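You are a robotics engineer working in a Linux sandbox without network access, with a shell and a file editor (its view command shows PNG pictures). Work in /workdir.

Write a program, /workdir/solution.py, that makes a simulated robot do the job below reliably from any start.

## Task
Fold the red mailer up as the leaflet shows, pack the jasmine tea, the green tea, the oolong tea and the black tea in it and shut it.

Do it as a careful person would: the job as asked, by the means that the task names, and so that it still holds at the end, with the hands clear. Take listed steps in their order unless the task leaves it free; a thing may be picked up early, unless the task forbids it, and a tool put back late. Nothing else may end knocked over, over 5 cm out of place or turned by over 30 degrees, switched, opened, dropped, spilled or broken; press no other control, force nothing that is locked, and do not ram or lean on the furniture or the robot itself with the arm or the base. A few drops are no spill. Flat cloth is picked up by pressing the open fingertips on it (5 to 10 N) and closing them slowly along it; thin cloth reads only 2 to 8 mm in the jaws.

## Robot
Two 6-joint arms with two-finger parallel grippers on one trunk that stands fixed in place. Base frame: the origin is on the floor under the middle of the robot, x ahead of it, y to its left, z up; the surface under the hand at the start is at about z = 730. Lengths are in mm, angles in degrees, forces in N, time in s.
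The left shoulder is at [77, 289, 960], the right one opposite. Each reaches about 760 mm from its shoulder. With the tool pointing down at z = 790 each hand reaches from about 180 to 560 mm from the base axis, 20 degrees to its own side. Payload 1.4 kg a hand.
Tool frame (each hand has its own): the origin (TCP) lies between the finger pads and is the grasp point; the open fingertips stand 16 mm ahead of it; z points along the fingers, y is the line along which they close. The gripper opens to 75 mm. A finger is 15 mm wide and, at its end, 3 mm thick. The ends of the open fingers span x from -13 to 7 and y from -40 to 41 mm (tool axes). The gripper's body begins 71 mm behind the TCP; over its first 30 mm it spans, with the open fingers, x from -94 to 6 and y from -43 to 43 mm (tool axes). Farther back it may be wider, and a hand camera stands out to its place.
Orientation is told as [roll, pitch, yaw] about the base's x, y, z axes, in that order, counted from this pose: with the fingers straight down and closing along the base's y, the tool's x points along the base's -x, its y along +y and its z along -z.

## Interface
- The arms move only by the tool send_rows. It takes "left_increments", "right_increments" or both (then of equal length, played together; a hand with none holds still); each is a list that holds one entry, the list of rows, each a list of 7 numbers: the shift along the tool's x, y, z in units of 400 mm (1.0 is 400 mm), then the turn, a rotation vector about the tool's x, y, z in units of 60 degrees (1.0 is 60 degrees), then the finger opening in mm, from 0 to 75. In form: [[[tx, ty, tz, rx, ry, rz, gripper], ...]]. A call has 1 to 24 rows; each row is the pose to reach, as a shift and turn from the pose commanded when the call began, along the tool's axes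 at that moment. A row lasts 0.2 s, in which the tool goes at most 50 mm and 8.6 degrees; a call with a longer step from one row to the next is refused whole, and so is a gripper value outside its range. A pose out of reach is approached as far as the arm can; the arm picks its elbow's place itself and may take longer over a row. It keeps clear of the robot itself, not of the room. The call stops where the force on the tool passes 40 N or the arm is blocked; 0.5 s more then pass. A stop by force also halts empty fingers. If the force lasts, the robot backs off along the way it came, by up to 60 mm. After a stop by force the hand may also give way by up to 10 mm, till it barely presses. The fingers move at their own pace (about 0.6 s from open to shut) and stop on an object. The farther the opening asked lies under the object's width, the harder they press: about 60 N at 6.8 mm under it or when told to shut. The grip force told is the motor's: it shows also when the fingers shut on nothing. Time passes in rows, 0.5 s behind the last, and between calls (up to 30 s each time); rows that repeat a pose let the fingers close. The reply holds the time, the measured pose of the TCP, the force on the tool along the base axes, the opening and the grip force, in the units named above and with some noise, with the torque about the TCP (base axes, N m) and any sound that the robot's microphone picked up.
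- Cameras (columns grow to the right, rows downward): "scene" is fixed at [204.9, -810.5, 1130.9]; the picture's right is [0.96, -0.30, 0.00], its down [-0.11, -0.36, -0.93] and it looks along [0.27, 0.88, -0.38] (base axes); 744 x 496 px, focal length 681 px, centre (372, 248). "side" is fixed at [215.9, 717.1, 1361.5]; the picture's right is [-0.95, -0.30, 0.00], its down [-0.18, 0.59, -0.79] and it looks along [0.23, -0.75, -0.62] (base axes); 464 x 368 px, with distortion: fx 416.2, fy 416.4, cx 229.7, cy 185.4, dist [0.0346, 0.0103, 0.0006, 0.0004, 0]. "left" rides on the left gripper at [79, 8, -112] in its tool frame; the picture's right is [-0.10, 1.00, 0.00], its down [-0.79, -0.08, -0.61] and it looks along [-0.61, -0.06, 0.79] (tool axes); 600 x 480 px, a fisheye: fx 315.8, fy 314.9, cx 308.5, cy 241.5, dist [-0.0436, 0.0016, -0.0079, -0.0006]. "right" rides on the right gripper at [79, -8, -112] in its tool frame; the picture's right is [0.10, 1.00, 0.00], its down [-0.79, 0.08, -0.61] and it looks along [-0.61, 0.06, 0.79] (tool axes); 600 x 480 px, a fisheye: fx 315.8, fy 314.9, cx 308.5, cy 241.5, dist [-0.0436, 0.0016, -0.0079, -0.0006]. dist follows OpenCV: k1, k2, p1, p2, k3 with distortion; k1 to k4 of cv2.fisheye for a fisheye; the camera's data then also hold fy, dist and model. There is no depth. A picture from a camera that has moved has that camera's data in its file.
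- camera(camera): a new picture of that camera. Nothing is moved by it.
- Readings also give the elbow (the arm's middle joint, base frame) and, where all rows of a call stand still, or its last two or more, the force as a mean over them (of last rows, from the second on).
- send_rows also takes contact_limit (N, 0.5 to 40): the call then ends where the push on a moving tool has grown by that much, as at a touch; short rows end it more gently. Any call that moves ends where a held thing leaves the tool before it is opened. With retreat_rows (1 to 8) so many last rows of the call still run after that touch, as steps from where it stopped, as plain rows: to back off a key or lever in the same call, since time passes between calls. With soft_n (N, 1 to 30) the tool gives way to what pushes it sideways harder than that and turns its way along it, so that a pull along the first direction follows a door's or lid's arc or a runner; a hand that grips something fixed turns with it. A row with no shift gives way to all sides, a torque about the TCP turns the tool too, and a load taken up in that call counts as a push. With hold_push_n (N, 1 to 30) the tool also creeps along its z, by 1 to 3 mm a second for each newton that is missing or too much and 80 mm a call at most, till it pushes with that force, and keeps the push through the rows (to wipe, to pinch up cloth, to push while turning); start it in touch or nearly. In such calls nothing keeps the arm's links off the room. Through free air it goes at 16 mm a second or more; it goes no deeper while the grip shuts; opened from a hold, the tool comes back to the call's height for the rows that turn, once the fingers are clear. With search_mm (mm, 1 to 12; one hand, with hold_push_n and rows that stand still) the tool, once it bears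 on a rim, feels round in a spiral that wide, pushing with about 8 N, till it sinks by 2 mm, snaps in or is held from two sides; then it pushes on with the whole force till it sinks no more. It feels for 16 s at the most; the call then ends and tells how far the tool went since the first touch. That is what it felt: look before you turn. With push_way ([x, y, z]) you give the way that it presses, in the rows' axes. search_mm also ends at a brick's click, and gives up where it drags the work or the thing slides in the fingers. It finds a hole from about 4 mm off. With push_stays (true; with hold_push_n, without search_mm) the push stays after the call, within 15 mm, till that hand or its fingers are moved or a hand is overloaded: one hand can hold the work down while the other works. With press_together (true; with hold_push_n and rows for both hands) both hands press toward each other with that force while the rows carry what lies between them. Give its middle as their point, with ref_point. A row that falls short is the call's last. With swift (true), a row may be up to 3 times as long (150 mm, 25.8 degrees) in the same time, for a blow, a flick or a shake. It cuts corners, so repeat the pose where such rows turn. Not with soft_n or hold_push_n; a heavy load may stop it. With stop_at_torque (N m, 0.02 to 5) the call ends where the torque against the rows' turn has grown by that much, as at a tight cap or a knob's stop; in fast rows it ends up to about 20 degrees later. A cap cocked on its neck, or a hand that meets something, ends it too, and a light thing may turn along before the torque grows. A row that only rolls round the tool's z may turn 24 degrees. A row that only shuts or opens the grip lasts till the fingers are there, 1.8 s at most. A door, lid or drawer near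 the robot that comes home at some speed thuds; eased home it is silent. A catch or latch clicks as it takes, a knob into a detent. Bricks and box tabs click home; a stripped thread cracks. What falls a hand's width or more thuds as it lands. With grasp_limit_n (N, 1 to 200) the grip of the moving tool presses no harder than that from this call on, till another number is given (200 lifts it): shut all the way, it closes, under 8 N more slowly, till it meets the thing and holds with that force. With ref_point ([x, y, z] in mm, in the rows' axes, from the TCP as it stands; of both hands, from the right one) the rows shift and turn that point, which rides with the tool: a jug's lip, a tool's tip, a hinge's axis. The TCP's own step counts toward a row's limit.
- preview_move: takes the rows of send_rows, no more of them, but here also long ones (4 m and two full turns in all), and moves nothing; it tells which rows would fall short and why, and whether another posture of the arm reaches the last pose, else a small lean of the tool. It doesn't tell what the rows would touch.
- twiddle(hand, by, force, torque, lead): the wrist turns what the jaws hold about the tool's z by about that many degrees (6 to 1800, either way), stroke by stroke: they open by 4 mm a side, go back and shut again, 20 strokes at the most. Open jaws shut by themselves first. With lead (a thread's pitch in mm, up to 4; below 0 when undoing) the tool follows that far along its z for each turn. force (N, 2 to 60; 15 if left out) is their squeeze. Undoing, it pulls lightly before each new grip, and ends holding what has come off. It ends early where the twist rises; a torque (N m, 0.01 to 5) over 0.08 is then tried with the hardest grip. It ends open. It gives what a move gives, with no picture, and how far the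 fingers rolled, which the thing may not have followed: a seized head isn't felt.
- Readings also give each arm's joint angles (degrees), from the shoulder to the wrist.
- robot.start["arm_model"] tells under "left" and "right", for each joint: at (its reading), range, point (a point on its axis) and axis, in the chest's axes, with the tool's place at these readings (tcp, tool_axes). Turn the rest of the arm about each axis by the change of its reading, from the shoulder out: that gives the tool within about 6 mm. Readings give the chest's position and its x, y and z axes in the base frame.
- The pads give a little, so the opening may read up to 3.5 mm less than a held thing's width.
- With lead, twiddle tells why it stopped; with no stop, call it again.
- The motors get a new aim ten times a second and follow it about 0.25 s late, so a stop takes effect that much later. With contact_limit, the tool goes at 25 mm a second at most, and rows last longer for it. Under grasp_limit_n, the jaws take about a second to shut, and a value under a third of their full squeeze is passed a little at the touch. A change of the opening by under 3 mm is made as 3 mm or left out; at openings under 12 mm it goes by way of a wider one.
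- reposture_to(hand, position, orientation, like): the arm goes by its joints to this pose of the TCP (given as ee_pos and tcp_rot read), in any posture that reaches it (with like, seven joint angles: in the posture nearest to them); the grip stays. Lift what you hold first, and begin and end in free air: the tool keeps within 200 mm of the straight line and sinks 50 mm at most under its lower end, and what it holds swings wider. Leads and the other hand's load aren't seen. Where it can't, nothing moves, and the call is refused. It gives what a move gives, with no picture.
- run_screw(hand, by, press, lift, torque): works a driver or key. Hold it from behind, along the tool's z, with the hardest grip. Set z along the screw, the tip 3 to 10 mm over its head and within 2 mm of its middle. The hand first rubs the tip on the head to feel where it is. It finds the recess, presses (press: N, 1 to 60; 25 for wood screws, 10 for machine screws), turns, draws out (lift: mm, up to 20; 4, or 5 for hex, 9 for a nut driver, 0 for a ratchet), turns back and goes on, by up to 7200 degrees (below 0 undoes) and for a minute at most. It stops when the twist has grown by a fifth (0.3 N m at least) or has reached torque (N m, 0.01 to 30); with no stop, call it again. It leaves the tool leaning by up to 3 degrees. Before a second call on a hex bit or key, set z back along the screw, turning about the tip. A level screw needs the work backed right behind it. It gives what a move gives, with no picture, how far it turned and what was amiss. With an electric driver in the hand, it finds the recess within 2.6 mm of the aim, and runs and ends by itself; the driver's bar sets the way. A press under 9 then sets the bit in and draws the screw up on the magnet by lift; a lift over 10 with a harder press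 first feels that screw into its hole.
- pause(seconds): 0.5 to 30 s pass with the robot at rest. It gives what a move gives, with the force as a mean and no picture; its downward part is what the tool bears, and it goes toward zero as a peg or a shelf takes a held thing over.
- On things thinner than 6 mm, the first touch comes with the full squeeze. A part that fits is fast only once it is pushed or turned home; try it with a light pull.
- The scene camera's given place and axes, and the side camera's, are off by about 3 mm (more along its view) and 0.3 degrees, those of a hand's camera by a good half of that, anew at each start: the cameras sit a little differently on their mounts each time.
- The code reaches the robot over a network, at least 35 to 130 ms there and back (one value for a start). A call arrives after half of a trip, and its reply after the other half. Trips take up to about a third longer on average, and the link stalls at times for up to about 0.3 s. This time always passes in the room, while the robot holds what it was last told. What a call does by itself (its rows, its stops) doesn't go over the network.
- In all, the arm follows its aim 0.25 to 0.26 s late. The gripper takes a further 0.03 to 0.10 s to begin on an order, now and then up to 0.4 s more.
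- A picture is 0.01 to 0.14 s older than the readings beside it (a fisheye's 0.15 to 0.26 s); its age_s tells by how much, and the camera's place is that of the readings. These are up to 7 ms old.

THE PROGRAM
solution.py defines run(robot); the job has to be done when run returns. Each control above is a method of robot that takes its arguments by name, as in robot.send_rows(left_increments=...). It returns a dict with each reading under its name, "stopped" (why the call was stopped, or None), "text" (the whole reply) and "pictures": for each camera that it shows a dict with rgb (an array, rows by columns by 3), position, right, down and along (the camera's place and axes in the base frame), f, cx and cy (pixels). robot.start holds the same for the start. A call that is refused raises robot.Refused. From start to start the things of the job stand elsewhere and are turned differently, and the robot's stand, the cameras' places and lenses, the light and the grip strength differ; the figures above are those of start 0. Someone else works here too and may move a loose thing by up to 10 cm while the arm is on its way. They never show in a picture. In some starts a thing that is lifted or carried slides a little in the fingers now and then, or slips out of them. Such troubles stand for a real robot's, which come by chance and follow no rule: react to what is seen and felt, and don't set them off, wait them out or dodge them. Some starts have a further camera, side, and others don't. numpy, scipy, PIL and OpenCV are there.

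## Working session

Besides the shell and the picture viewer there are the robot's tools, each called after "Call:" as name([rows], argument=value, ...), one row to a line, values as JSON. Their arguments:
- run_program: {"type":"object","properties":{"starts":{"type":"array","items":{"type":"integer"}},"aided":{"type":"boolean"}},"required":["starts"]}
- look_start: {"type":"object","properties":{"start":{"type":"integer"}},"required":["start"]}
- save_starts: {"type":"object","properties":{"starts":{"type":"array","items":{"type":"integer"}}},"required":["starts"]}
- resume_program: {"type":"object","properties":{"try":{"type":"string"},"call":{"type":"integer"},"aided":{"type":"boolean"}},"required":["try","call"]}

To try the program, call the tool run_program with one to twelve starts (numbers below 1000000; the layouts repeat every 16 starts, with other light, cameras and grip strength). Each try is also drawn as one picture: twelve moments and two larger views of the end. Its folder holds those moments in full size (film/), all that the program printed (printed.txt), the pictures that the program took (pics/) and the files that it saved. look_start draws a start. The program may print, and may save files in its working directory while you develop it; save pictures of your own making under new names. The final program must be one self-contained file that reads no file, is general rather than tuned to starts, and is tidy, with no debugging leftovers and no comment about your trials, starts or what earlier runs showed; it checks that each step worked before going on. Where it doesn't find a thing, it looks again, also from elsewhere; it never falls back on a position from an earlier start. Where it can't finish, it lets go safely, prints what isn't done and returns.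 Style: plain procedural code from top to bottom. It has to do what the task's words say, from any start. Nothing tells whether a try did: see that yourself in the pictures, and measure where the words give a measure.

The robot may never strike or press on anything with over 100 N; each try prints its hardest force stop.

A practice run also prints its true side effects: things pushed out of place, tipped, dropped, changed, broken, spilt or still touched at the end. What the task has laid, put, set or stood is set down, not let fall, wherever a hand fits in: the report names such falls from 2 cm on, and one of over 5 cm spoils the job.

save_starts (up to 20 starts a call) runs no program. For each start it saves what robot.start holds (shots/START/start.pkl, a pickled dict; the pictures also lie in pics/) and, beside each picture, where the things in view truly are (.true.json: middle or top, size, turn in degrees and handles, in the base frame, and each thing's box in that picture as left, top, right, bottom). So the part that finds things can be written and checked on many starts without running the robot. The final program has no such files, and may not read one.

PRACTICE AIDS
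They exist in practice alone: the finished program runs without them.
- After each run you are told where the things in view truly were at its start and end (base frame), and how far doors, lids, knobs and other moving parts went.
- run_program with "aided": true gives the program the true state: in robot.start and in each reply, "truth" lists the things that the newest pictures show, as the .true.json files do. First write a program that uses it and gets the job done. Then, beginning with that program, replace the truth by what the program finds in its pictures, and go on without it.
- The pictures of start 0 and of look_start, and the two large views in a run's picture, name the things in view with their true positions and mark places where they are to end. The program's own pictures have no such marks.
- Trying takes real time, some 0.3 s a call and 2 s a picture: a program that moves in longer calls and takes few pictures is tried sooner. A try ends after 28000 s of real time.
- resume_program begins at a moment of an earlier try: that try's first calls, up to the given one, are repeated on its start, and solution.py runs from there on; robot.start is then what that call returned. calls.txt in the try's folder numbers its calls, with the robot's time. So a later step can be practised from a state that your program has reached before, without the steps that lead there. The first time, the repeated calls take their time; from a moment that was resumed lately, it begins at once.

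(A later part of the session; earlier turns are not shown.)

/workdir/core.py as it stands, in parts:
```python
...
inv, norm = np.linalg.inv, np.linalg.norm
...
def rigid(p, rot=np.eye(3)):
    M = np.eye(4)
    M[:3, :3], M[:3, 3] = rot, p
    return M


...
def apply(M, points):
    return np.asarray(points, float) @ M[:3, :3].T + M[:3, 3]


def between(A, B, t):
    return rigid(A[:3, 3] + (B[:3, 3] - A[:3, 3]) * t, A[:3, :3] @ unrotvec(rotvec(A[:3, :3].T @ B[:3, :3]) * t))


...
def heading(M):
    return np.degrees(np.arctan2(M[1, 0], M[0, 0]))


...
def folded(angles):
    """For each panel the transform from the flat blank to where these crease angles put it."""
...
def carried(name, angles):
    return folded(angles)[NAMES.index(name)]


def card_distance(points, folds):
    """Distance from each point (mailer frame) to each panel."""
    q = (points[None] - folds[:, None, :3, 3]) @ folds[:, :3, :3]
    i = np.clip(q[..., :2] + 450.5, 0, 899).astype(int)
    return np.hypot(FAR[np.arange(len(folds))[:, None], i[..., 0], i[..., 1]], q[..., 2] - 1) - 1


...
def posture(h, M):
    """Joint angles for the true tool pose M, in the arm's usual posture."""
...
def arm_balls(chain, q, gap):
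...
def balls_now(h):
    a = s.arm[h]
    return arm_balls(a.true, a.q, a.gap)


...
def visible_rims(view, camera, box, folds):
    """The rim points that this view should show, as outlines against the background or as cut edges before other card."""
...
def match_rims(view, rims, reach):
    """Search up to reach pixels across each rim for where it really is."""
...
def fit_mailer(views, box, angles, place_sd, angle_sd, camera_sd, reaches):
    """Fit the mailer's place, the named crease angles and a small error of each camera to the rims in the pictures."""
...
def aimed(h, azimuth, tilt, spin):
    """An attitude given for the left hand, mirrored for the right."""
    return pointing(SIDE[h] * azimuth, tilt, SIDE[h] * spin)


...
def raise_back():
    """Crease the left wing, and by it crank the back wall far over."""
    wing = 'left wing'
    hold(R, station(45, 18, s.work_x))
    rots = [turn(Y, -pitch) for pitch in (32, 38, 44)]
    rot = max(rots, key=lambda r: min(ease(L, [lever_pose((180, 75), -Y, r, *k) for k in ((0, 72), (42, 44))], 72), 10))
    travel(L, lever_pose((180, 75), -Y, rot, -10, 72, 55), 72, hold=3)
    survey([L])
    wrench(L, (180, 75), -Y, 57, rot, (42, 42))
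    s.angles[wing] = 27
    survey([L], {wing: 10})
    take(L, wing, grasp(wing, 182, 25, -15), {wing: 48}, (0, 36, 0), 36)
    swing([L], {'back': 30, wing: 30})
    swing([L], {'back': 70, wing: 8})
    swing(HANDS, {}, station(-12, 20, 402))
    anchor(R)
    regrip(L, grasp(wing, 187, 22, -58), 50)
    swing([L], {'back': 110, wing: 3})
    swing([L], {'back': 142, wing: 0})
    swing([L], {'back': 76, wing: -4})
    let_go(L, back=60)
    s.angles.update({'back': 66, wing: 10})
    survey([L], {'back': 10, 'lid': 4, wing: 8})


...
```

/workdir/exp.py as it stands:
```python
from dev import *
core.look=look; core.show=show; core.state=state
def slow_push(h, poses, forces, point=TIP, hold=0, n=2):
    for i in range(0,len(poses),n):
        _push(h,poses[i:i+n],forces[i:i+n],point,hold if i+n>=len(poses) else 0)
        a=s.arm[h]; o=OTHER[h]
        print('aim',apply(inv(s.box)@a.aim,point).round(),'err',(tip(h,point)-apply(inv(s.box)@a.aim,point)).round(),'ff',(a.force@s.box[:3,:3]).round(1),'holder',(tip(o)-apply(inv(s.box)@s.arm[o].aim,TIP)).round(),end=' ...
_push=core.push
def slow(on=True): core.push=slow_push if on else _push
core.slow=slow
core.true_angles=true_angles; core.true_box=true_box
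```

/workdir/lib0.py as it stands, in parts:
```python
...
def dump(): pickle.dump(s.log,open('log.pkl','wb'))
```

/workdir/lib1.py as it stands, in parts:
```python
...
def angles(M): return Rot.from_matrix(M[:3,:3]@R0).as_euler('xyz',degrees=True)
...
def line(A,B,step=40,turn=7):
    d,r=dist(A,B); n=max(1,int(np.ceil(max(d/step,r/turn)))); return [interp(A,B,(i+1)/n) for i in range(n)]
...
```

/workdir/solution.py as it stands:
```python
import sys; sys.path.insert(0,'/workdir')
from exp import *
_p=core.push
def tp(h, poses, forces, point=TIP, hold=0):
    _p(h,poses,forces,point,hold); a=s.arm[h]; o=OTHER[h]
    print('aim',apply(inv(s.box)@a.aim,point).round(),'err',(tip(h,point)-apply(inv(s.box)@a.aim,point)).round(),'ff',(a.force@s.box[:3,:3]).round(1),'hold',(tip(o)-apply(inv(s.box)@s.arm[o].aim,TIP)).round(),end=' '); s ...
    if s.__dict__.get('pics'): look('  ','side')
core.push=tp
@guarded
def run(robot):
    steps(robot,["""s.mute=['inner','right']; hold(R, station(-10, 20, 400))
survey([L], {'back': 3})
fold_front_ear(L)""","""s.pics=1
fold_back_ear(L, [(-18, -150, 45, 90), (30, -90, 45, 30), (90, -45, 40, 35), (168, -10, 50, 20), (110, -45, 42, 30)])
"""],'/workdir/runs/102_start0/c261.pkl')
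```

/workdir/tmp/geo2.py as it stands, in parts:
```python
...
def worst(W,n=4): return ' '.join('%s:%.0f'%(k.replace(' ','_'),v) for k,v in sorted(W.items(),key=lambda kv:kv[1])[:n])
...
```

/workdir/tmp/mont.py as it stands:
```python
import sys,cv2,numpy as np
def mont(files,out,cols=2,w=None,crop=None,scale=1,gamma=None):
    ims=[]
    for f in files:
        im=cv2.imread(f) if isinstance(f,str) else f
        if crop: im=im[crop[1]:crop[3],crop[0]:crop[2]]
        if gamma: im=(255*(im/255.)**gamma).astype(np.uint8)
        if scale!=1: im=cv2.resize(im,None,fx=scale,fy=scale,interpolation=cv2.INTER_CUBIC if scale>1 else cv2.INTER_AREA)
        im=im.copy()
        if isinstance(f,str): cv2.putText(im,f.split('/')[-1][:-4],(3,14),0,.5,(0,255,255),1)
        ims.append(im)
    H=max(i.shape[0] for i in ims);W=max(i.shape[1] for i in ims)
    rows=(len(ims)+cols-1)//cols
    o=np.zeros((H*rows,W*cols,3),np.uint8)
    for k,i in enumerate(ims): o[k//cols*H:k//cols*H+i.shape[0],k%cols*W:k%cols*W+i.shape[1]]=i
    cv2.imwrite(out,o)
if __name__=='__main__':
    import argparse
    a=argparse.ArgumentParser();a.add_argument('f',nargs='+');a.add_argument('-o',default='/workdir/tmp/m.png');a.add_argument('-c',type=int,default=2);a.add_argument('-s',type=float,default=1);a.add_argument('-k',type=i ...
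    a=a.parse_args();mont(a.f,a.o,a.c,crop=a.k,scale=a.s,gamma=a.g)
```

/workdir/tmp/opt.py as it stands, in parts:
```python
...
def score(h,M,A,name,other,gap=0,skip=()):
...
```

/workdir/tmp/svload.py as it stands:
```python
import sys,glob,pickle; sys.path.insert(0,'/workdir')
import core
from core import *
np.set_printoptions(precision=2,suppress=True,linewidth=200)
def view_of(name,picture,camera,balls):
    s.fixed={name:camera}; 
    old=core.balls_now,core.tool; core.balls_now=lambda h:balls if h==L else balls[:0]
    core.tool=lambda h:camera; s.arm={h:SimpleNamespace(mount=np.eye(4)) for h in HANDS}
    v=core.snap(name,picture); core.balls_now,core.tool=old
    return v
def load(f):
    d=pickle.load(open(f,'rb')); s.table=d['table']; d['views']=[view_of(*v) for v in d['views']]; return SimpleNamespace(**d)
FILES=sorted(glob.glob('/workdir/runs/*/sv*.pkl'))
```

Call:
resume_program(try="102_start0", call=261, aided=true)

```text
start 0: the program ran to its end; ended at 450 s after 53 calls; force stops 0; side effects: present right inner is still touched; picture: runs/110_start0/film.png
truly, at the start (base frame, mm): red mailer middle [413.0, -2.0, 731.0], turned -88.0 degrees; jasmine tea middle [325.0, 313.0, 740.0], turned -120.0 degrees; red mailer inside top [417.0, -2.0, 732.0], turned -88.0 degrees; green tea middle [300.0, -216.0, 740.0], turned 145.0 degrees; oolong tea middle [523.0, 220.0, 740.0], turned 164.0 degrees; black tea middle [454.0, -304.0, 740.0], turned 18.0 degrees; red mailer right inner wall middle [420.0, -187.0, 731.0], turned to 0.0 degrees (shut 90.0, open 0.0); red mailer right front ear middle [333.0, -119.0, 731.0], turned to -0.0 degrees (shut 90.0, open 0.0); red mailer right wall top middle [419.0, -155.0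, 731.0], turned to 0.0 degrees (shut 90.0, open 0.0); red mailer right outer wall middle [418.0, -123.0, 731.0], turned to -0.0 degrees (shut 90.0, open 0.0); red mailer left front ear middle [325.0, 109.0, 731.0], turned to -0.0 degrees (shut 90.0, open 0.0); red mailer left outer wall middle [408.0, 119.0, 731.0], turned to -0.0 degrees (shut 90.0, open 0.0); red mailer front wall middle [328.0, -5.0, 731.0], turned to 0.0 degrees (shut 90.0, open 0.0); red mailer left wall top middle [407.0, 151.0, 731.0], turned to 0.0 degrees (shut 90.0, open 0.0); red mailer left inner wall middle [406.0, 183.0, 731.0], turned to 0.0 degrees (shut 90.0, open 0.0); red mailer right back ear middle [501.0, -113.0, 731.0], turned to 0.0 degrees (shut 90.0, open 0.0)
truly, at the end (base frame, mm): red mailer middle [403.0, -5.0, 731.0], turned -71.0 degrees; jasmine tea middle [342.0, 340.0, 740.0], turned -82.0 degrees; red mailer inside top [407.0, -4.0, 733.0], turned -71.0 degrees; green tea middle [332.0, -270.0, 740.0], turned 91.0 degrees; oolong tea middle [535.0, 373.0, 740.0], turned -81.0 degrees; black tea middle [454.0, -304.0, 740.0], turned 18.0 degrees; red mailer right inner wall middle [460.0, -168.0, 755.0], turned to 58.1 degrees (shut 90.0, open 0.0); red mailer right wall top middle [454.0, -151.0, 731.0], turned to -0.5 degrees (shut 90.0, open 0.0); red mailer right outer wall middle [443.0, -120.0, 731.0], turned to -0.2 degrees (shut 90.0, open 0.0); red mailer left back ear middle [425.0, 98.0, 768.0], turned to 85.9 degrees (shut 90.0, open 0.0); red mailer left front ear middle [340.0, 67.0, 762.0], turned to 89.6 degrees (shut 90.0, open 0.0); red mailer right front ear middle [368.0, -133.0, 757.0], turned to -36.1 degrees (shut 90.0, open 0.0); red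 mailer left inner wall middle [347.0, 157.0, 755.0], turned to 56.6 degrees (shut 90.0, open 0.0); red mailer right back ear middle [511.0, -89.0, 753.0], turned to -0.3 degrees (shut 90.0, open 0.0); red mailer left outer wall middle [364.0, 109.0, 731.0], turned to 0.1 degrees (shut 90.0, open 0.0); red mailer left wall top middle [353.0, 140.0, 731.0], turned to -0.5 degrees (shut 90.0, open 0.0)
truly, parts that move: red mailer right inner wall turns from 90 (shut) to 0 (open) degrees: 0 at the start, 0 to 121.3 on the way, 58.1 at the end; red mailer right front ear turns from 90 (shut) to 0 (open) degrees: -0 at the start, -70.8 to 1.4 on the way, -36.1 at the end; red mailer right wall top turns from 90 (shut) to 0 (open) degrees: 0 at the start, -0.8 to 12.7 on the way, -0.5 at the end; red mailer right outer wall turns from 90 (shut) to 0 (open) degrees: -0 at the start, -3.3 to 6.9 on the way, -0.2 at the end; red mailer left front ear turns from 90 (shut) to 0 (open) degrees: -0 at the start, -70.8 to 166.4 on the way, 89.6 at the end; red mailer left outer wall turns from 90 (shut) to 0 (open) degrees: -0 at the start, -1.8 to 1.3 on the way, 0.1 at the end; red mailer front wall turns from 90 (shut) to 0 (open) degrees: 0 at the start, 0 to 165 on the way, 80.9 at the end; red mailer left wall top turns from 90 (shut) to 0 (open) degrees: 0 at the start, -0.5 to 13.1 on the way, -0.5 at the end
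  T 405 -5 19  lfe=166 front=81
aim [-41.  54.  29.] err [-7.  3. -1.] ff [-1.4 -0.3  0. ] hold [-2.  0. -3.]  T 405 -5 19  lfe=166 front=81
over l [-47.8  56.6  28.4] g 0.0 15.7 F [-4.3, 2.5, 1.9]  T 405 -5 19  lfe=166 front=81
aim [-22.  79.  29.] err [-2.  1. -1.] ff [-0.2 -0.5  0. ] hold [-2.  0. -4.]  T 405 -5 19  lfe=117 front=81 lbe=-1
  sv 283 off [-1. -1.] -0.7 moved 1 0 q 0.92 n 483 lfe 91/90 front 81/81?
CHECKPOINT c283 call 283
## s.pics=1
fold_back_ear(L, [(-18, -150, 45, 90), (30, -90, 45, 30), (90, -45, 40, 35), (168, -10, 50, 20), (110, -45, 42, 30)])
 call 283 t 419.4
aim [ 78. 124.  25.] err [-2.  3. -2.] ff [0. 0. 0.] hold [-2.  0. -4.]  T 405 -5 19  lw=10
   T 405 -5 19  lw=10
aim [ 74. 123.  29.] err [-1.  2. -2.] ff [0. 0. 0.] hold [-2.  0. -4.]  T 404 -5 19  lbe=4 lw=10
   T 404 -5 19  lbe=4 lw=10
aim [ 68. 123.  32.] err [-1.  2. -2.] ff [-0.2 -0.   0.1] hold [-2.  0. -4.]  T 404 -5 19  lbe=9 lw=10
   T 404 -5 19  lbe=9 lw=10
aim [ 63. 122.  35.] err [ 0.  2. -2.] ff [-0.4 -0.1  0.2] hold [-2.  0. -4.]  T 404 -5 19  lbe=11 lw=10
   T 404 -5 19  lbe=10 lw=10
aim [ 57. 120.  37.] err [-1.  1. -2.] ff [-0.4 -0.2  0.2] hold [-2.  0. -4.]  T 404 -5 19  lbe=18 lw=10
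   T 404 -5 19  lbe=18 lw=10
aim [ 47. 113.  42.] err [ 1. -0.  1.] ff [-0.4 -0.5  0.2] hold [-2.  0. -4.]  T 403 -5 19  lfe=90 lbe=38 lw=10
   T 403 -5 19  lfe=90 lbe=37 lw=10
aim [37. 97. 44.] err [-1. -2.  0.] ff [-0.1 -0.8  0.1] hold [-2.  0. -4.]  T 403 -5 19  lfe=90 lbe=85 lw=10
   T 403 -5 19  lfe=90 lbe=85 lw=10
aim [39. 80. 44.] err [ 1. -1.  1.] ff [ 0.3 -0.9 -0.1] hold [-2.  1. -4.]  T 403 -5 19  lfe=90 lbe=111 lw=10
   T 403 -5 19  lfe=90 lbe=111 lw=10
aim [46. 64. 39.] err [ 1. -1.  2.] ff [ 0.8 -0.8 -0.4] hold [-2.  1. -4.]  T 403 -5 19  lfe=90 lbe=135 lw=10 back=58
   T 403 -5 19  lfe=90 lbe=135 lw=10 back=58
aim [60. 55. 32.] err [ 1. -0.  1.] ff [ 1.2 -0.3 -0.6] hold [-2.  1. -4.]  T 403 -5 19  lfe=90 lbe=158 lw=10 back=52
   T 403 -5 19  lfe=90 lbe=158 lw=10 back=52
aim [60. 54. 32.] err [2. 2. 1.] ff [ 1.2 -0.3 -0.6] hold [-2.  0. -4.]  T 403 -5 19  lfe=90 lbe=158 lw=10 back=51
   T 403 -5 19  lfe=90 lbe=158 lw=10 back=51
over l [61.8 56.7 32.5] g 0.0 15.3 F [-2.4, 3.4, 2.4]  T 403 -5 19  lfe=90 lbe=158 lw=10 back=51
aim [38. 79. 44.] err [ 3.  3. -2.] ff [ 0.2 -0.5 -0.1] hold [-2.  0. -4.]  T 403 -5 19  lfe=90 lbe=106 lw=10
   T 403 -5 19  lfe=90 lbe=107 lw=10
  sv 314 off [-0. -2.] -0.4 moved 1 0 q 0.94 n 542 lbe 86/86 back 49/51?
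CHECKPOINT c314 call 314
```

```bash
cd /workdir/tmp && python - <<'E'
from svload import *
for n in (267,283,302,307):
    d=pickle.load(open(f'/workdir/runs/102_start0/sv{n}.pkl','rb')); b=d['views'][0][3]; k=len(b)//2
    print(n,'R tips',b[k,:3],b[k+21,:3],'box',d['tbox'][:2,3],heading(d['tbox']).round(1),'rel',apply(inv(d['tbox']),b[k,:3]))
E
sed -n 265,286p ../runs/102_start0/calls.txt | cut -c1-170; head -c 600 ../runs/102_start0/calls.txt
```

```text
267 R tips [ 452.37 -172.81  749.45] [ 451.53 -170.4   751.02] box [404.  -6.] 19.0 rel [  -8.58 -173.47   19.31]
283 R tips [ 458.69 -180.85  749.8 ] [ 457.92 -178.37  751.31] box [416. -15.] 17.0 rel [  -7.66 -171.09   19.66]
302 R tips [ 464.31 -186.34  749.96] [ 463.46 -183.84  751.39] box [416. -21.] 19.0 rel [  -8.15 -172.06   19.82]
307 R tips [ 464.33 -186.26  750.14] [ 463.49 -183.76  751.57] box [415. -21.] 19.0 rel [  -7.16 -172.31   20.  ]
265 398.4 s camera
266 398.5 s camera
267 398.6 s camera
268 402.3 s send_rows
269 404.1 s send_rows
270 405.6 s send_rows
271 407.0 s send_rows
272 408.4 s send_rows
273 409.8 s send_rows
274 411.1 s send_rows
275 412.5 s send_rows
276 413.9 s send_rows
277 415.3 s send_rows
278 416.2 s send_rows
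279 418.0 s send_rows
280 419.6 s send_rows
281 419.6 s camera
282 419.7 s camera
283 419.8 s camera
284 425.5 s send_rows
285 428.2 s send_rows
286 430.0 s send_rows
1 0.8 s reposture_to
2 1.5 s reposture_to
3 4.2 s send_rows
4 6.4 s send_rows
5 6.5 s camera
6 6.6 s camera
7 7.1 s camera
8 7.2 s camera
9 9.8 s send_rows
10 9.8 s camera
11 12.7 s send_rows
12 12.8 s camera
13 15.8 s send_rows
14 15.8 s camera
15 19.1 s send_rows
16 19.1 s camera
17 22.1 s send_rows
18 22.2 s camera
19 26.0 s send_rows
20 26.1 s camera
21 29.8 s send_rows
22 32.4 s send_rows
23 32.5 s camera
24 35.3 s send_rows
25 35.4 s camera
26 38.9 s send_rows
27 38.9 s camera
28 42.2 s send_rows
29 42.2 s camera
30 45.7 s send_rows
31 45.7 s camera
32 49.5 s send_rows
33 49.6 s camera
3
```

```bash
cd /workdir && sed -i 's#,\["""s.mute=\[.inner.,.right.\]; hold(R, station(-10, 20, 400))#,["""s.mute=["inner","right"]#; /^survey(\[L\], {.back.: 3})$/d; s#^fold_front_ear(L)""","""s.pics=1#s.pics=1#; s#102_start0/c261#110_start0/c283x#' solution.py && python - <<'E'
import pickle,numpy as np,sys
sys.path.insert(0,'/workdir'); import core
d=pickle.load(open('/workdir/runs/110_start0/c283.pkl','rb')); v=pickle.load(open('/workdir/runs/102_start0/sv283.pkl','rb'))
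T=v['tbox']; d['box']=T@core.rigid([-1,-1,0]); d['box'][2,3]=d['table']; d['angles']['front']=77; d['angles']['left front ear']=89
pickle.dump(d,open('/workdir/runs/110_start0/c283x.pkl','wb'))
E
sed -i 's/^s.pics=1/s.pics=1; note(s.reply); rest(L); show("R",R)/' solution.py; tail -5 solution.py
```

```text
def run(robot):
    steps(robot,["""s.mute=["inner","right"]
s.pics=1; note(s.reply); rest(L); show("R",R)
fold_back_ear(L, [(-18, -150, 45, 90), (30, -90, 45, 30), (90, -45, 40, 35), (168, -10, 50, 20), (110, -45, 42, 30)])
"""],'/workdir/runs/110_start0/c283x.pkl')
```

Call:
resume_program(try="102_start0", call=280, aided=true)

```text
start 0: the program ran to its end; ended at 450 s after 32 calls; force stops 0; side effects: present right inner is still touched; present left dust is still touched; picture: runs/111_start0/film.png
truly, at the start (base frame, mm): red mailer middle [413.0, -2.0, 731.0], turned -88.0 degrees; jasmine tea middle [325.0, 313.0, 740.0], turned -120.0 degrees; red mailer inside top [417.0, -2.0, 732.0], turned -88.0 degrees; green tea middle [300.0, -216.0, 740.0], turned 145.0 degrees; oolong tea middle [523.0, 220.0, 740.0], turned 164.0 degrees; black tea middle [454.0, -304.0, 740.0], turned 18.0 degrees; red mailer right inner wall middle [420.0, -187.0, 731.0], turned to 0.0 degrees (shut 90.0, open 0.0); red mailer right front ear middle [333.0, -119.0, 731.0], turned to -0.0 degrees (shut 90.0, open 0.0); red mailer right wall top middle [419.0, -155.0, 731.0], turned to 0.0 degrees (shut 90.0, open 0.0); red mailer right outer wall middle [418.0, -123.0, 731.0], turned to -0.0 degrees (shut 90.0, open 0.0); red mailer left front ear middle [325.0, 109.0, 731.0], turned to -0.0 degrees (shut 90.0, open 0.0); red mailer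 left outer wall middle [408.0, 119.0, 731.0], turned to -0.0 degrees (shut 90.0, open 0.0); red mailer front wall middle [328.0, -5.0, 731.0], turned to 0.0 degrees (shut 90.0, open 0.0); red mailer left wall top middle [407.0, 151.0, 731.0], turned to 0.0 degrees (shut 90.0, open 0.0); red mailer left inner wall middle [406.0, 183.0, 731.0], turned to 0.0 degrees (shut 90.0, open 0.0); red mailer right back ear middle [501.0, -113.0, 731.0], turned to 0.0 degrees (shut 90.0, open 0.0)
truly, at the end (base frame, mm): red mailer middle [415.0, -20.0, 731.0], turned -71.0 degrees; jasmine tea middle [342.0, 340.0, 740.0], turned -82.0 degrees; red mailer inside top [418.0, -19.0, 733.0], turned -71.0 degrees; green tea middle [332.0, -270.0, 740.0], turned 91.0 degrees; oolong tea middle [535.0, 373.0, 740.0], turned -81.0 degrees; black tea middle [454.0, -304.0, 740.0], turned 18.0 degrees; red mailer right inner wall middle [471.0, -181.0, 756.0], turned to 61.5 degrees (shut 90.0, open 0.0); red mailer left lid wing middle [391.0, 80.0, 837.0], turned to 20.5 degrees (shut 90.0, open 0.0); red mailer right wall top middle [465.0, -165.0, 731.0], turned to -0.8 degrees (shut 90.0, open 0.0); red mailer right outer wall middle [455.0, -135.0, 731.0], turned to 0.1 degrees (shut 90.0, open 0.0); red mailer right back ear middle [497.0, -112.0, 758.0], turned to -1.2 degrees (shut 90.0, open 0.0); red mailer left back ear middle [420.0, 102.0, 757.0], turned to 5.9 degrees (shut 90.0, open 0.0); red mailer right front ear middle [381.0, -147.0, 757.0], turned to -35.3 degrees (shut 90.0, open 0.0); red mailer left front ear middle [353.0, 52.0, 762.0], turned to 92.6 degrees (shut 90.0, open 0.0); red mailer left inner wall middle [358.0, 142.0, 756.0], turned to 56.6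 degrees (shut 90.0, open 0.0); red mailer right lid wing middle [465.0, -113.0, 839.0], turned to 1.3 degrees (shut 90.0, open 0.0)
truly, parts that move: red mailer right inner wall turns from 90 (shut) to 0 (open) degrees: 0 at the start, 0 to 62.4 on the way, 61.5 at the end; red mailer right front ear turns from 90 (shut) to 0 (open) degrees: -0 at the start, -36.4 to -0 on the way, -35.3 at the end; red mailer right wall top turns from 90 (shut) to 0 (open) degrees: 0 at the start, -0.9 to 0.1 on the way, -0.8 at the end; red mailer right outer wall turns from 90 (shut) to 0 (open) degrees: -0 at the start, -2.2 to 2.2 on the way, 0.1 at the end; red mailer left front ear turns from 90 (shut) to 0 (open) degrees: -0 at the start, -36.4 to 172 on the way, 92.6 at the end; red mailer left outer wall turns from 90 (shut) to 0 (open) degrees: -0 at the start, -9.2 to 0.6 on the way, -0.1 at the end; red mailer front wall turns from 90 (shut) to 0 (open) degrees: 0 at the start, 0 to 90.8 on the way, 77.8 at the end; red mailer left wall top turns from 90 (shut) to 0 (open) degrees: 0 at the start, -0.5 to 1.8 on the way, 1.3 at the end
## s.mute=["inner","right"]
s.pics=1; note(s.reply); rest(L); show("R",R)
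fold_back_ear(L, [(-18, -150, 45, 90), (30, -90, 45, 30), (90, -45, 40, 35), (168, -10, 50, 20), (110, -45, 42, 30)])
 call 283 t 419.6
R r tip [  -2.8 -168.1   20.6] err [ 1.1 -8.4 -3.4] [-1.  1. -2.] F [1.2, -2.8, 8.0] g 1.7  T 416 -15 17 1 lfe=93 lt=1 lbe=-1
aim [ 78. 124.  25.] err [-2.  3. -2.] ff [0. 0. 0.] hold [ 1. -9. -4.]  T 416 -15 17  lt=1 lw=10
   T 416 -15 17  lt=1 lw=10
aim [ 74. 123.  29.] err [-1.  3. -3.] ff [0. 0. 0.] hold [ 1. -9. -4.]  T 415 -15 17  lt=1 lbe=4 lw=10
   T 415 -15 17  lt=1 lbe=4 lw=10
aim [ 68. 122.  33.] err [-1.  2. -4.] ff [-0.2 -0.   0.1] hold [ 1. -9. -3.]  T 414 -15 18  lt=1 lbe=9 lw=10
   T 414 -15 18  lt=1 lbe=9 lw=10
aim [ 63. 122.  36.] err [-1.  2. -3.] ff [-0.4 -0.1  0.2] hold [ 1. -9. -3.]  T 413 -15 18  lt=1 lbe=11 lw=10
   T 413 -15 18  lt=1 lbe=11 lw=10
aim [ 58. 120.  38.] err [-2.  1. -3.] ff [-0.4 -0.2  0.2] hold [ 1. -9. -3.]  T 413 -15 18  lt=1 lbe=14 lw=10
   T 413 -15 18  lt=1 lbe=14 lw=10
aim [ 47. 112.  43.] err [3. 0. 1.] ff [-0.4 -0.5  0.2] hold [ 1. -9. -3.]  T 412 -15 19  lt=1 lbe=24 lw=10
   T 412 -15 19  lt=1 lbe=24 lw=10
aim [36. 97. 44.] err [6. 0. 2.] ff [-0.1 -0.8  0.1] hold [ 1. -9. -4.]  T 409 -15 19 1 lfe=93 lo=-4 lt=1 lbe=26 lw=18
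   T 409 -15 19 1 lfe=93 lo=-4 lt=1 lbe=26 lw=18
aim [33. 79. 42.] err [9. 4. 3.] ff [ 0.3 -0.9 -0.1] hold [ 1. -9. -4.]  T 409 -15 19 2 lfe=93 lo=-7 lbe=17 lw=24 back=115
   T 409 -15 19 2 lfe=93 lo=-7 lbe=17 lw=24 back=115
aim [39. 60. 37.] err [ 6. -0.  4.] ff [ 0.8 -0.8 -0.4] hold [ 0. -9. -4.]  T 409 -15 19 1 lfe=93 lo=-4 lbe=8 lw=19 back=126
   T 409 -15 19 1 lfe=93 lo=-4 lbe=8 lw=19 back=126
aim [55. 54. 29.] err [-7. 12. -4.] ff [ 1.2 -0.3 -0.6] hold [  4. -11.  -3.]  T 419 -19 17  lfe=93 lw=19 back=136
   T 419 -19 17  lfe=93 lw=19 back=136
aim [65. 44. 36.] err [-10.  18.  -9.] ff [ 1.2 -0.3 -0.6] hold [  6. -15.  -3.]  T 426 -21 16  lfe=93 lw=18 back=135
   T 426 -21 16  lfe=93 lw=18 back=135
over l [55.1 62.7 26.2] g 0.0 15.2 F [-11.2, 9.6, 8.4]  T 426 -21 16  lfe=93 lw=18 back=135
aim [38. 79. 44.] err [7. 1. 1.] ff [ 0.2 -0.5 -0.1] hold [  4. -15.  -3.]  T 417 -20 19  lfe=93 lt=1 lbe=3 lw=16
   T 417 -20 19  lfe=93 lt=1 lbe=3 lw=16
  sv 315 off [-1. -2.] -0.1 moved 6 2 q 0.49 n 269 lbe 93/6 back 54/135?
CHECKPOINT c315 call 315
```

```bash
cd /workdir && ls runs/111_start0/pics | head -30 | tr '\n' ' '; cat tmp/geo2.py tmp/opt.py; f=($(ls runs/111_start0/pics/*side.png)); python tmp/mont.py ${f[@]:1:8} -c 4 -k 90 60 300 270 -s 2
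```

```text
329_side.json 329_side.png 331_side.json 331_side.png 334_side.json 334_side.png 336_side.json 336_side.png 338_side.json 338_side.png 340_side.json 340_side.png 342_side.json 342_side.png 344_side.json 344_side.png 346_side.json 346_side.png 348_side.json 348_side.png 350_side.json 350_side.png 352_side.json 352_side.png 354_scene.json 354_scene.png 355_side.json 355_side.png 356_left.json 356_left.png import sys; sys.path.insert(0,'/workdir')
import pickle,core
from core import *
np.set_printoptions(precision=0,suppress=True,linewidth=200)
def load(f):
    s.__dict__.update(pickle.load(open('/workdir/'+f,'rb')))
def margins(h,poses,angles,gap,other=None,skip=(),minr=4):
    "worst margins along poses; angles: dict or list of dicts"
    a=s.arm[h]; q=None; W={}
    for i,M in enumerate(poses):
        A=angles[i] if isinstance(angles,list) else angles
        g=gap[i] if isinstance(gap,list) else gap
        q=posture(h,M) if q is None else inverse(a.true,M,q)
        if q is None: return {'ik':-99}
        b=arm_balls(a.true,q,g); F=folded(A); d=room(b,np.zeros((1,4)) if other is None else other,F)
        d={k:v for k,v in d.items() if not k.endswith('tea') and k!='mailer'}
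        sp=np.degrees(np.minimum(q-a.range[:,0],a.range[:,1]-q))
        for j in range(6): d['j%d'%(j+1)]=sp[j]
        d['reach']=np.degrees(q[2])-40
        D=card_distance(apply(inv(s.box),b[:,:3]),F)-b[:,3]
        for k,n in enumerate(NAMES):
            d[n]=D[k][b[:,3]>8].min()+8 if n in skip else D[k].min()
        for k,v in d.items(): W[k]=min(W.get(k,999),v)
    return W
def worst(W,n=4): return ' '.join('%s:%.0f'%(k.replace(' ','_'),v) for k,v in sorted(W.items(),key=lambda kv:kv[1])[:n])
def holder(h,M,gap=7): return arm_balls(s.arm[h].true,posture(h,M),gap)
"search attitudes for a sweep"
from geo2 import *
def score(h,M,A,name,other,gap=0,skip=()):
    a=s.arm[h]; q=posture(h,M)
    if spare(a,q)<0: return -99,{}
    b=arm_balls(a.true,q,gap); F=folded(A); d=room(b,other,F)
    d={k:v for k,v in d.items() if not k.endswith('tea') and k!='mailer'}
    sp=np.degrees(np.minimum(q-a.range[:,0],a.range[:,1]-q))
    for j in range(6): d['j%d'%(j+1)]=sp[j]
    d['reach']=np.degrees(q[2])-40
    D=card_distance(apply(inv(s.box),b[:,:3]),F)-b[:,3]
    dep=norm(b[:,:3]-apply(M,TIP),axis=1)
    for k,n in enumerate(NAMES):
        d[n]=((D[k]+2)/np.minimum(dep,50)*60)[dep>16].min() if n==name else D[k].min()+(20 if n in skip else 0)
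    n=-(s.box@carried(name,A))[:3,2]; inc=np.degrees(np.arcsin(-M[:3,2]@n))
    if A[name]<70: d[name]=inc+52-A[name]*.55
    else: d[name]=min(d[name],inc)
    return min(d.values()),d
def search(h,name,along,radius,angles,base,other,grid,maxturn=28,skip=(),cap=22):
    R_=[pointing(*g) for g in grid]; S=[]
    for t in angles:
        A={**base,name:t}; _,p,d,_=PANELS[name]
        spot=apply(carried(name,A),np.array([*p,-1.])+np.array([*d,0])*radius+np.abs([d[1],d[0],0])*along)
        S.append([score(h,at(spot,r),A,name,other,0,skip) for r in R_])
    V=np.minimum(np.array([[x[0] for x in row] for row in S]),cap)
    Rm=np.array(R_).reshape(-1,9); ang=np.degrees(np.arccos(np.clip((Rm@Rm.T-1)/2,-1,1)))
    best=V[0]; cost=np.zeros(len(grid)); back=[]
    for v in V[1:]:
        m=np.where(ang<=maxturn,np.minimum(best[None,:],v[:,None]),-99); c=cost[None,:]+(ang/20)**2
        k=(m-c*.5).argmax(1); i=np.arange(len(k)); best,cost=m[i,k],c[i,k]; back.append(k)
    j=(best-cost*.5).argmax(); path=[j]
    for k in back[::-1]: path.append(k[path[-1]])
    for t,row,j in zip(angles,S,path[::-1]): print(t,grid[j],worst(row[j][1]))
```

View /workdir/tmp/m.png

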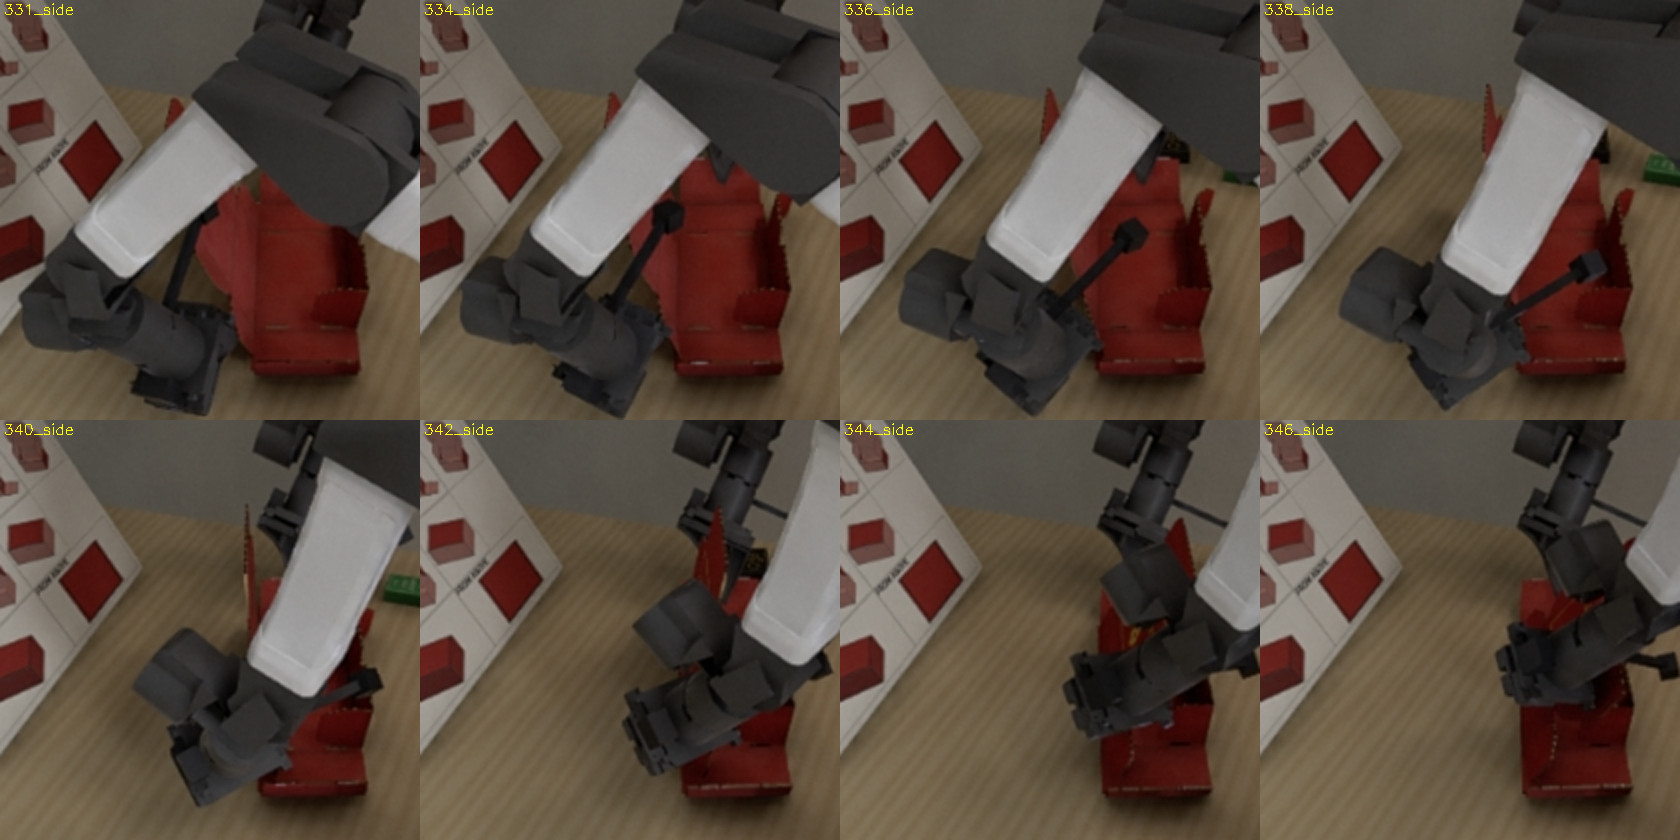

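```bash
cd /workdir/tmp && cat > e1.py <<'E'
from opt import *
load('runs/110_start0/c283.pkl')
name='left back ear'; other=balls_now(R); print(s.angles)
table=[(-18, -150, 45, 90), (30, -90, 45, 30), (90, -45, 40, 35), (168, -10, 50, 20)]
keys=[(r[0],aimed(L,*r[1:])) for r in table]
poses,_=arc(name,87,36,keys)
for M in poses:
    t=apply(inv(carried('back',s.angles))@inv(s.box),apply(M,TIP)); ang=np.degrees(np.arctan2(t[2]-1,t[1]-89))+3
    A={**s.angles,name:ang}; v,d=score(L,M,A,name,other)
    b=arm_balls(s.arm[L].true,posture(L,M),0); D=card_distance(apply(inv(s.box),b[:,:3]),folded(A))-b[:,3]
    k=D[NAMES.index('left wing')].argmin()
    print(round(ang),worst(d,5),apply(inv(M),b[k,:3]).round())
E
python e1.py
```

```text
{'left inner': np.float64(57.813609642083705), 'left top': 0, 'right inner': np.float64(58.452784321475654), 'right top': 0, 'left wing': np.float64(10.213753744177776), 'back': np.float64(64.15306529842893), 'lid': np.float64(3.1739384453523085), 'front': np.float64(80.84347790538509), 'left front ear': np.float64(91.25651108878338), 'right front ear': np.float64(-25.0)}
-18 j4:3 j6:15 reach:18 table:19 left_wing:24 [ -8.  30. -76.]
-15 j4:9 tuck:16 j6:17 lid:18 left_wing:21 [  85.    0. -120.]
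-12 tuck:5 lid:9 left_wing:12 j4:15 j6:20 [  85.    0. -120.]
-9 tuck:2 lid:7 left_wing:8 j4:20 j6:23 [  85.    0. -120.]
-5 tuck:9 left_wing:10 lid:12 table:23 j6:26 [  85.    0. -120.]
-2 left_wing:16 tuck:22 lid:23 table:23 left_outer:28 [  85.    0. -120.]
1 left_wing:20 table:24 left_outer:28 left_inner:29 back:30 [ -2. -11. -51.]
4 left_wing:18 table:25 left_outer:28 left_inner:29 back:30 [  0.  -9. -39.]
7 left_wing:17 table:26 left_outer:28 left_inner:28 back:30 [ -2. -11. -51.]
11 left_wing:17 table:26 left_inner:27 left_outer:28 back:30 [ -2. -11. -51.]
14 left_wing:17 left_inner:25 table:28 left_outer:28 back:31 [ -8. -30. -76.]
17 left_wing:16 left_inner:23 left_outer:29 table:29 back:31 [ -8. -30. -76.]
20 left_wing:13 left_inner:21 left_outer:29 table:31 back:32 [ -6. -54. -78.]
23 left_wing:13 left_inner:20 left_outer:30 table:32 back:32 [ -6. -54. -78.]
27 left_wing:15 left_inner:18 left_outer:31 table:33 back:33 [ -6. -54. -78.]
30 left_inner:17 left_wing:20 left_outer:31 table:32 back:33 [ -6. -54. -78.]
40 left_inner:16 left_wing:26 back:32 left_outer:34 table:36 [ -6. -54. -78.]
50 left_inner:20 left_wing:26 back:32 left_back_ear:35 left_outer:36 [-32. -30. -76.]
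60 left_inner:24 left_wing:26 back:32 left_back_ear:33 left_outer:38 [-38.  -7. -27.]
70 left_wing:24 left_inner:25 left_back_ear:31 back:32 j3:39 [-55.  -9. -39.]
80 left_back_ear:9 left_wing:22 left_inner:25 back:32 j3:37 [-55.  -9. -39.]
90 left_back_ear:13 left_wing:23 left_inner:27 back:32 left_front_ear:34 [-55.  -9. -39.]
100 left_back_ear:17 left_wing:22 left_front_ear:30 back:32 left_inner:32 [-75.  -8. -48.]
109 left_wing:22 left_back_ear:22 left_front_ear:27 back:31 lid:35 [-75.  -8. -48.]
119 left_wing:20 left_front_ear:25 left_back_ear:28 back:29 lid:34 [-95.  -6. -51.]
129 left_wing:20 left_front_ear:24 back:26 left_back_ear:29 lid:32 [-95.  -6. -51.]
139 back:23 left_wing:23 left_front_ear:24 left_back_ear:28 lid:29 [-95.   6. -51.]
148 back:18 front:23 left_front_ear:25 lid:25 left_wing:25 [-95.   6. -51.]
158 back:13 front:14 lid:21 left_front_ear:24 left_wing:26 [-18.   4.  -5.]
168 front:7 back:7 lid:18 left_front_ear:20 left_wing:24 [-18.   4.  -5.]
```

```bash
cd /workdir/tmp && cat >> opt.py <<'E'
def audit(h,name,along,radius,table,base,other,every=1):
    _,p,d,_=PANELS[name]; out=[]
    for r0,r1 in zip(table,table[1:]):
        A,B=aimed(h,*r0[1:]),aimed(h,*r1[1:]); W={}
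        for t in np.linspace(0,1,13):
            ang=r0[0]+(r1[0]-r0[0])*t; An={**base,name:ang}
            spot=apply(carried(name,An),np.array([*p,-1.])+np.array([*d,0])*radius+np.abs([d[1],d[0],0])*along)
            for k,v in score(h,at(spot,between(rigid(0,A),rigid(0,B),t)[:3,:3]),An,name,other)[1].items(): W[k]=min(W.get(k,999),v)
        print('  ',r0[0],'>',r1[0],worst(W,6))
E
cat > e1.py <<'E'
from opt import *
load('runs/110_start0/c283.pkl'); s.angles.update(lid=1,back=66)
name='left back ear'; other=balls_now(R)
for first in ((-90,45,30),(-105,45,40),(-115,45,45),(-105,52,35),(-120,40,40)):
    print(first); audit(L,name,87,36,[(-22,*first),(30,-90,45,30)],s.angles,other)
for mid in ((-45,40,35),(-50,42,20),(-55,42,10)):
    print(mid); audit(L,name,87,36,[(30,-90,45,30),(90,*mid),(150,-15,48,20),(168, -10, 50, 20)],s.angles,other)
load('runs/110_start0/c283.pkl'); s.angles.update({'front':91,'left front ear':-36,'lid':1,'right front ear':-36})
T=[(-46, -10, 15, -85), (20, -45, 45, -105), (90, -100, 40, -95), (150,-108,40,-95),(168, -110, 40, -95)]
print('lfe'); audit(L,'left front ear',-85,35,[(-62,*T[0][1:])]+T,s.angles,other)
load('runs/102_start10/c347.pkl'); s.angles.update({'front':82,'right front ear':-36,'lid':1,'back':66}); other=balls_now(L)
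print('rfe'); audit(R,'right front ear',-85,35,[(-62,*T[0][1:])]+T,s.angles,other)
s.angles['right front ear']=-36
for b in (52,66):
    s.angles['back']=b; print('rbe',b); audit(R,'right back ear',87,36,[(-20, -100, 30, 70), (30, -75, 40, 40), (90, -60, 40, 20), (112, -55, 40, 17)],s.angles,other)
E
python e1.py
```

```text
(-90, 45, 30)
   -22 > 30 left_inner:13 table:19 left_wing:20 left_outer:28 back:30 left_back_ear:32
(-105, 45, 40)
   -22 > 30 table:6 left_inner:15 left_wing:18 left_outer:28 back:30 left_top:34
(-115, 45, 45)
   -22 > 30 table:-1 left_inner:16 left_wing:17 left_outer:27 back:30 left_top:34
(-105, 52, 35)
   -22 > 30 table:-5 left_inner:13 left_wing:19 left_outer:27 back:31 left_top:34
(-120, 40, 40)
   -22 > 30 table:8 left_wing:14 left_inner:16 left_outer:28 back:30 left_top:35
(-45, 40, 35)
   30 > 90 left_back_ear:8 left_inner:15 left_wing:20 left_outer:31 table:32 back:32
   90 > 150 left_back_ear:13 back:17 front:20 left_wing:20 left_front_ear:22 lid:25
   150 > 168 back:7 front:8 lid:17 left_front_ear:20 left_wing:23 left_back_ear:27
(-50, 42, 20)
   30 > 90 left_back_ear:8 left_wing:14 left_inner:16 left_outer:31 back:32 table:32
   90 > 150 left_wing:14 left_back_ear:16 back:17 front:20 left_front_ear:22 left_inner:24
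   150 > 168 back:7 front:8 lid:17 left_front_ear:20 left_wing:23 left_back_ear:27
(-55, 42, 10)
   30 > 90 left_wing:6 left_back_ear:9 left_inner:16 left_outer:31 back:31 table:32
   90 > 150 left_wing:6 back:17 left_back_ear:18 front:20 left_front_ear:22 lid:25
   150 > 168 back:7 front:8 lid:17 left_front_ear:20 left_wing:23 left_back_ear:27
lfe
   -62 > -46 front:21 table:30 left_outer:37 floor:41 stand:42 left_top:51
   -46 > 20 front:20 j3:20 left_outer:25 table:27 stand:31 left_top:34
   20 > 90 left_front_ear:-6 front:13 j3:20 left_outer:25 floor:25 table:27
   90 > 150 left_front_ear:-7 front:12 left_inner:16 floor:25 left_outer:25 table:27
   150 > 168 left_front_ear:-7 front:4 left_inner:14 floor:25 table:27 left_outer:37
rfe
   -62 > -46 front:16 table:25 right_outer:36 floor:40 stand:46 right_top:50
   -46 > 20 front:15 j3:23 table:25 right_outer:26 right_top:34 right_inner:36
   20 > 90 right_front_ear:-7 front:16 j3:23 right_outer:27 table:29 floor:30
   90 > 150 right_front_ear:-6 front:16 right_inner:18 floor:28 table:30 right_outer:30
   150 > 168 right_front_ear:1 front:6 right_inner:15 floor:26 table:28 right_back_ear:35
rbe 52
   -20 > 30 table:15 right_inner:16 right_wing:17 right_back_ear:19 j6:25 right_outer:28
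   30 > 90 right_back_ear:4 right_inner:16 right_wing:28 right_outer:32 back:32 table:33
   90 > 112 right_back_ear:18 right_wing:22 right_inner:28 back:30 lid:35 floor:42
rbe 66
   -20 > 30 right_inner:12 right_wing:16 table:21 j6:25 right_outer:28 right_back_ear:29
   30 > 90 right_back_ear:9 right_inner:12 right_wing:13 back:31 right_outer:32 table:34
   90 > 112 right_wing:4 right_back_ear:19 right_inner:25 back:28 lid:29 floor:39
```

```bash
cd /workdir/tmp && cat > ov.py <<'E'
from svload import *
def overlay(views,box,angles,cams=None,out='/workdir/tmp/m.png',S=560):
    ims=[]
    for i,v in enumerate(views):
        c=v.camera if cams is None else cams[i]; r=visible_rims(v,c,box,folded(angles))
        if len(r.panel)<3: continue
        match_rims(v,r,5)
        x0,y0=np.maximum(r.pixels.min(0)-15,0).astype(int); x1,y1=(r.pixels.max(0)+15).astype(int)
        im=v.picture['rgb'][y0:y1,x0:x1,::-1]; k=min(S/im.shape[1],S*.85/im.shape[0])
        im=(255*(cv2.resize(im,None,fx=k,fy=k,interpolation=cv2.INTER_CUBIC)/255.)**.7).astype(np.uint8)
        for p,t,f,g in zip(r.pixels,r.target,r.found,r.ridge):
            P=lambda p:tuple(np.int32((p-[x0-.5,y0-.5])*k))
            cv2.circle(im,P(p),1,(255,255,0) if g else (0,255,0),-1)
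            if f: cv2.line(im,P(p),P(t),(0,255,255),1)
        o=np.zeros((int(S*.85),S,3),np.uint8); o[:im.shape[0],:im.shape[1]]=im[:o.shape[0],:S]; ims.append(o)
    cv2.imwrite(out,np.hstack(ims))
if __name__=='__main__':
    d=load('/workdir/runs/'+sys.argv[1]); ang={**d.angles,**{n:d.T[n] for n in d.fresh},**eval(sys.argv[2] if len(sys.argv)>2 else '{}')}
    fit=fit_mailer(d.views,d.box,ang,(4,4,2),{},(1,.3),(8,6,4,3)); print(fit.quality,{k:round(v) for k,v in ang.items()})
    overlay(d.views,fit.box,ang,fit.cameras)
E
python ov.py 094_start6/sv391.pkl
```

```text
0.9023668639053254 {'left inner': 93, 'left top': 88, 'right inner': 48, 'right top': -1, 'left wing': 11, 'back': 89, 'lid': 2, 'front': 90, 'left front ear': 90, 'right front ear': 91, 'left back ear': 90, 'right back ear': 87, 'left outer': 90, 'right outer': 41, 'right wing': 0}
```

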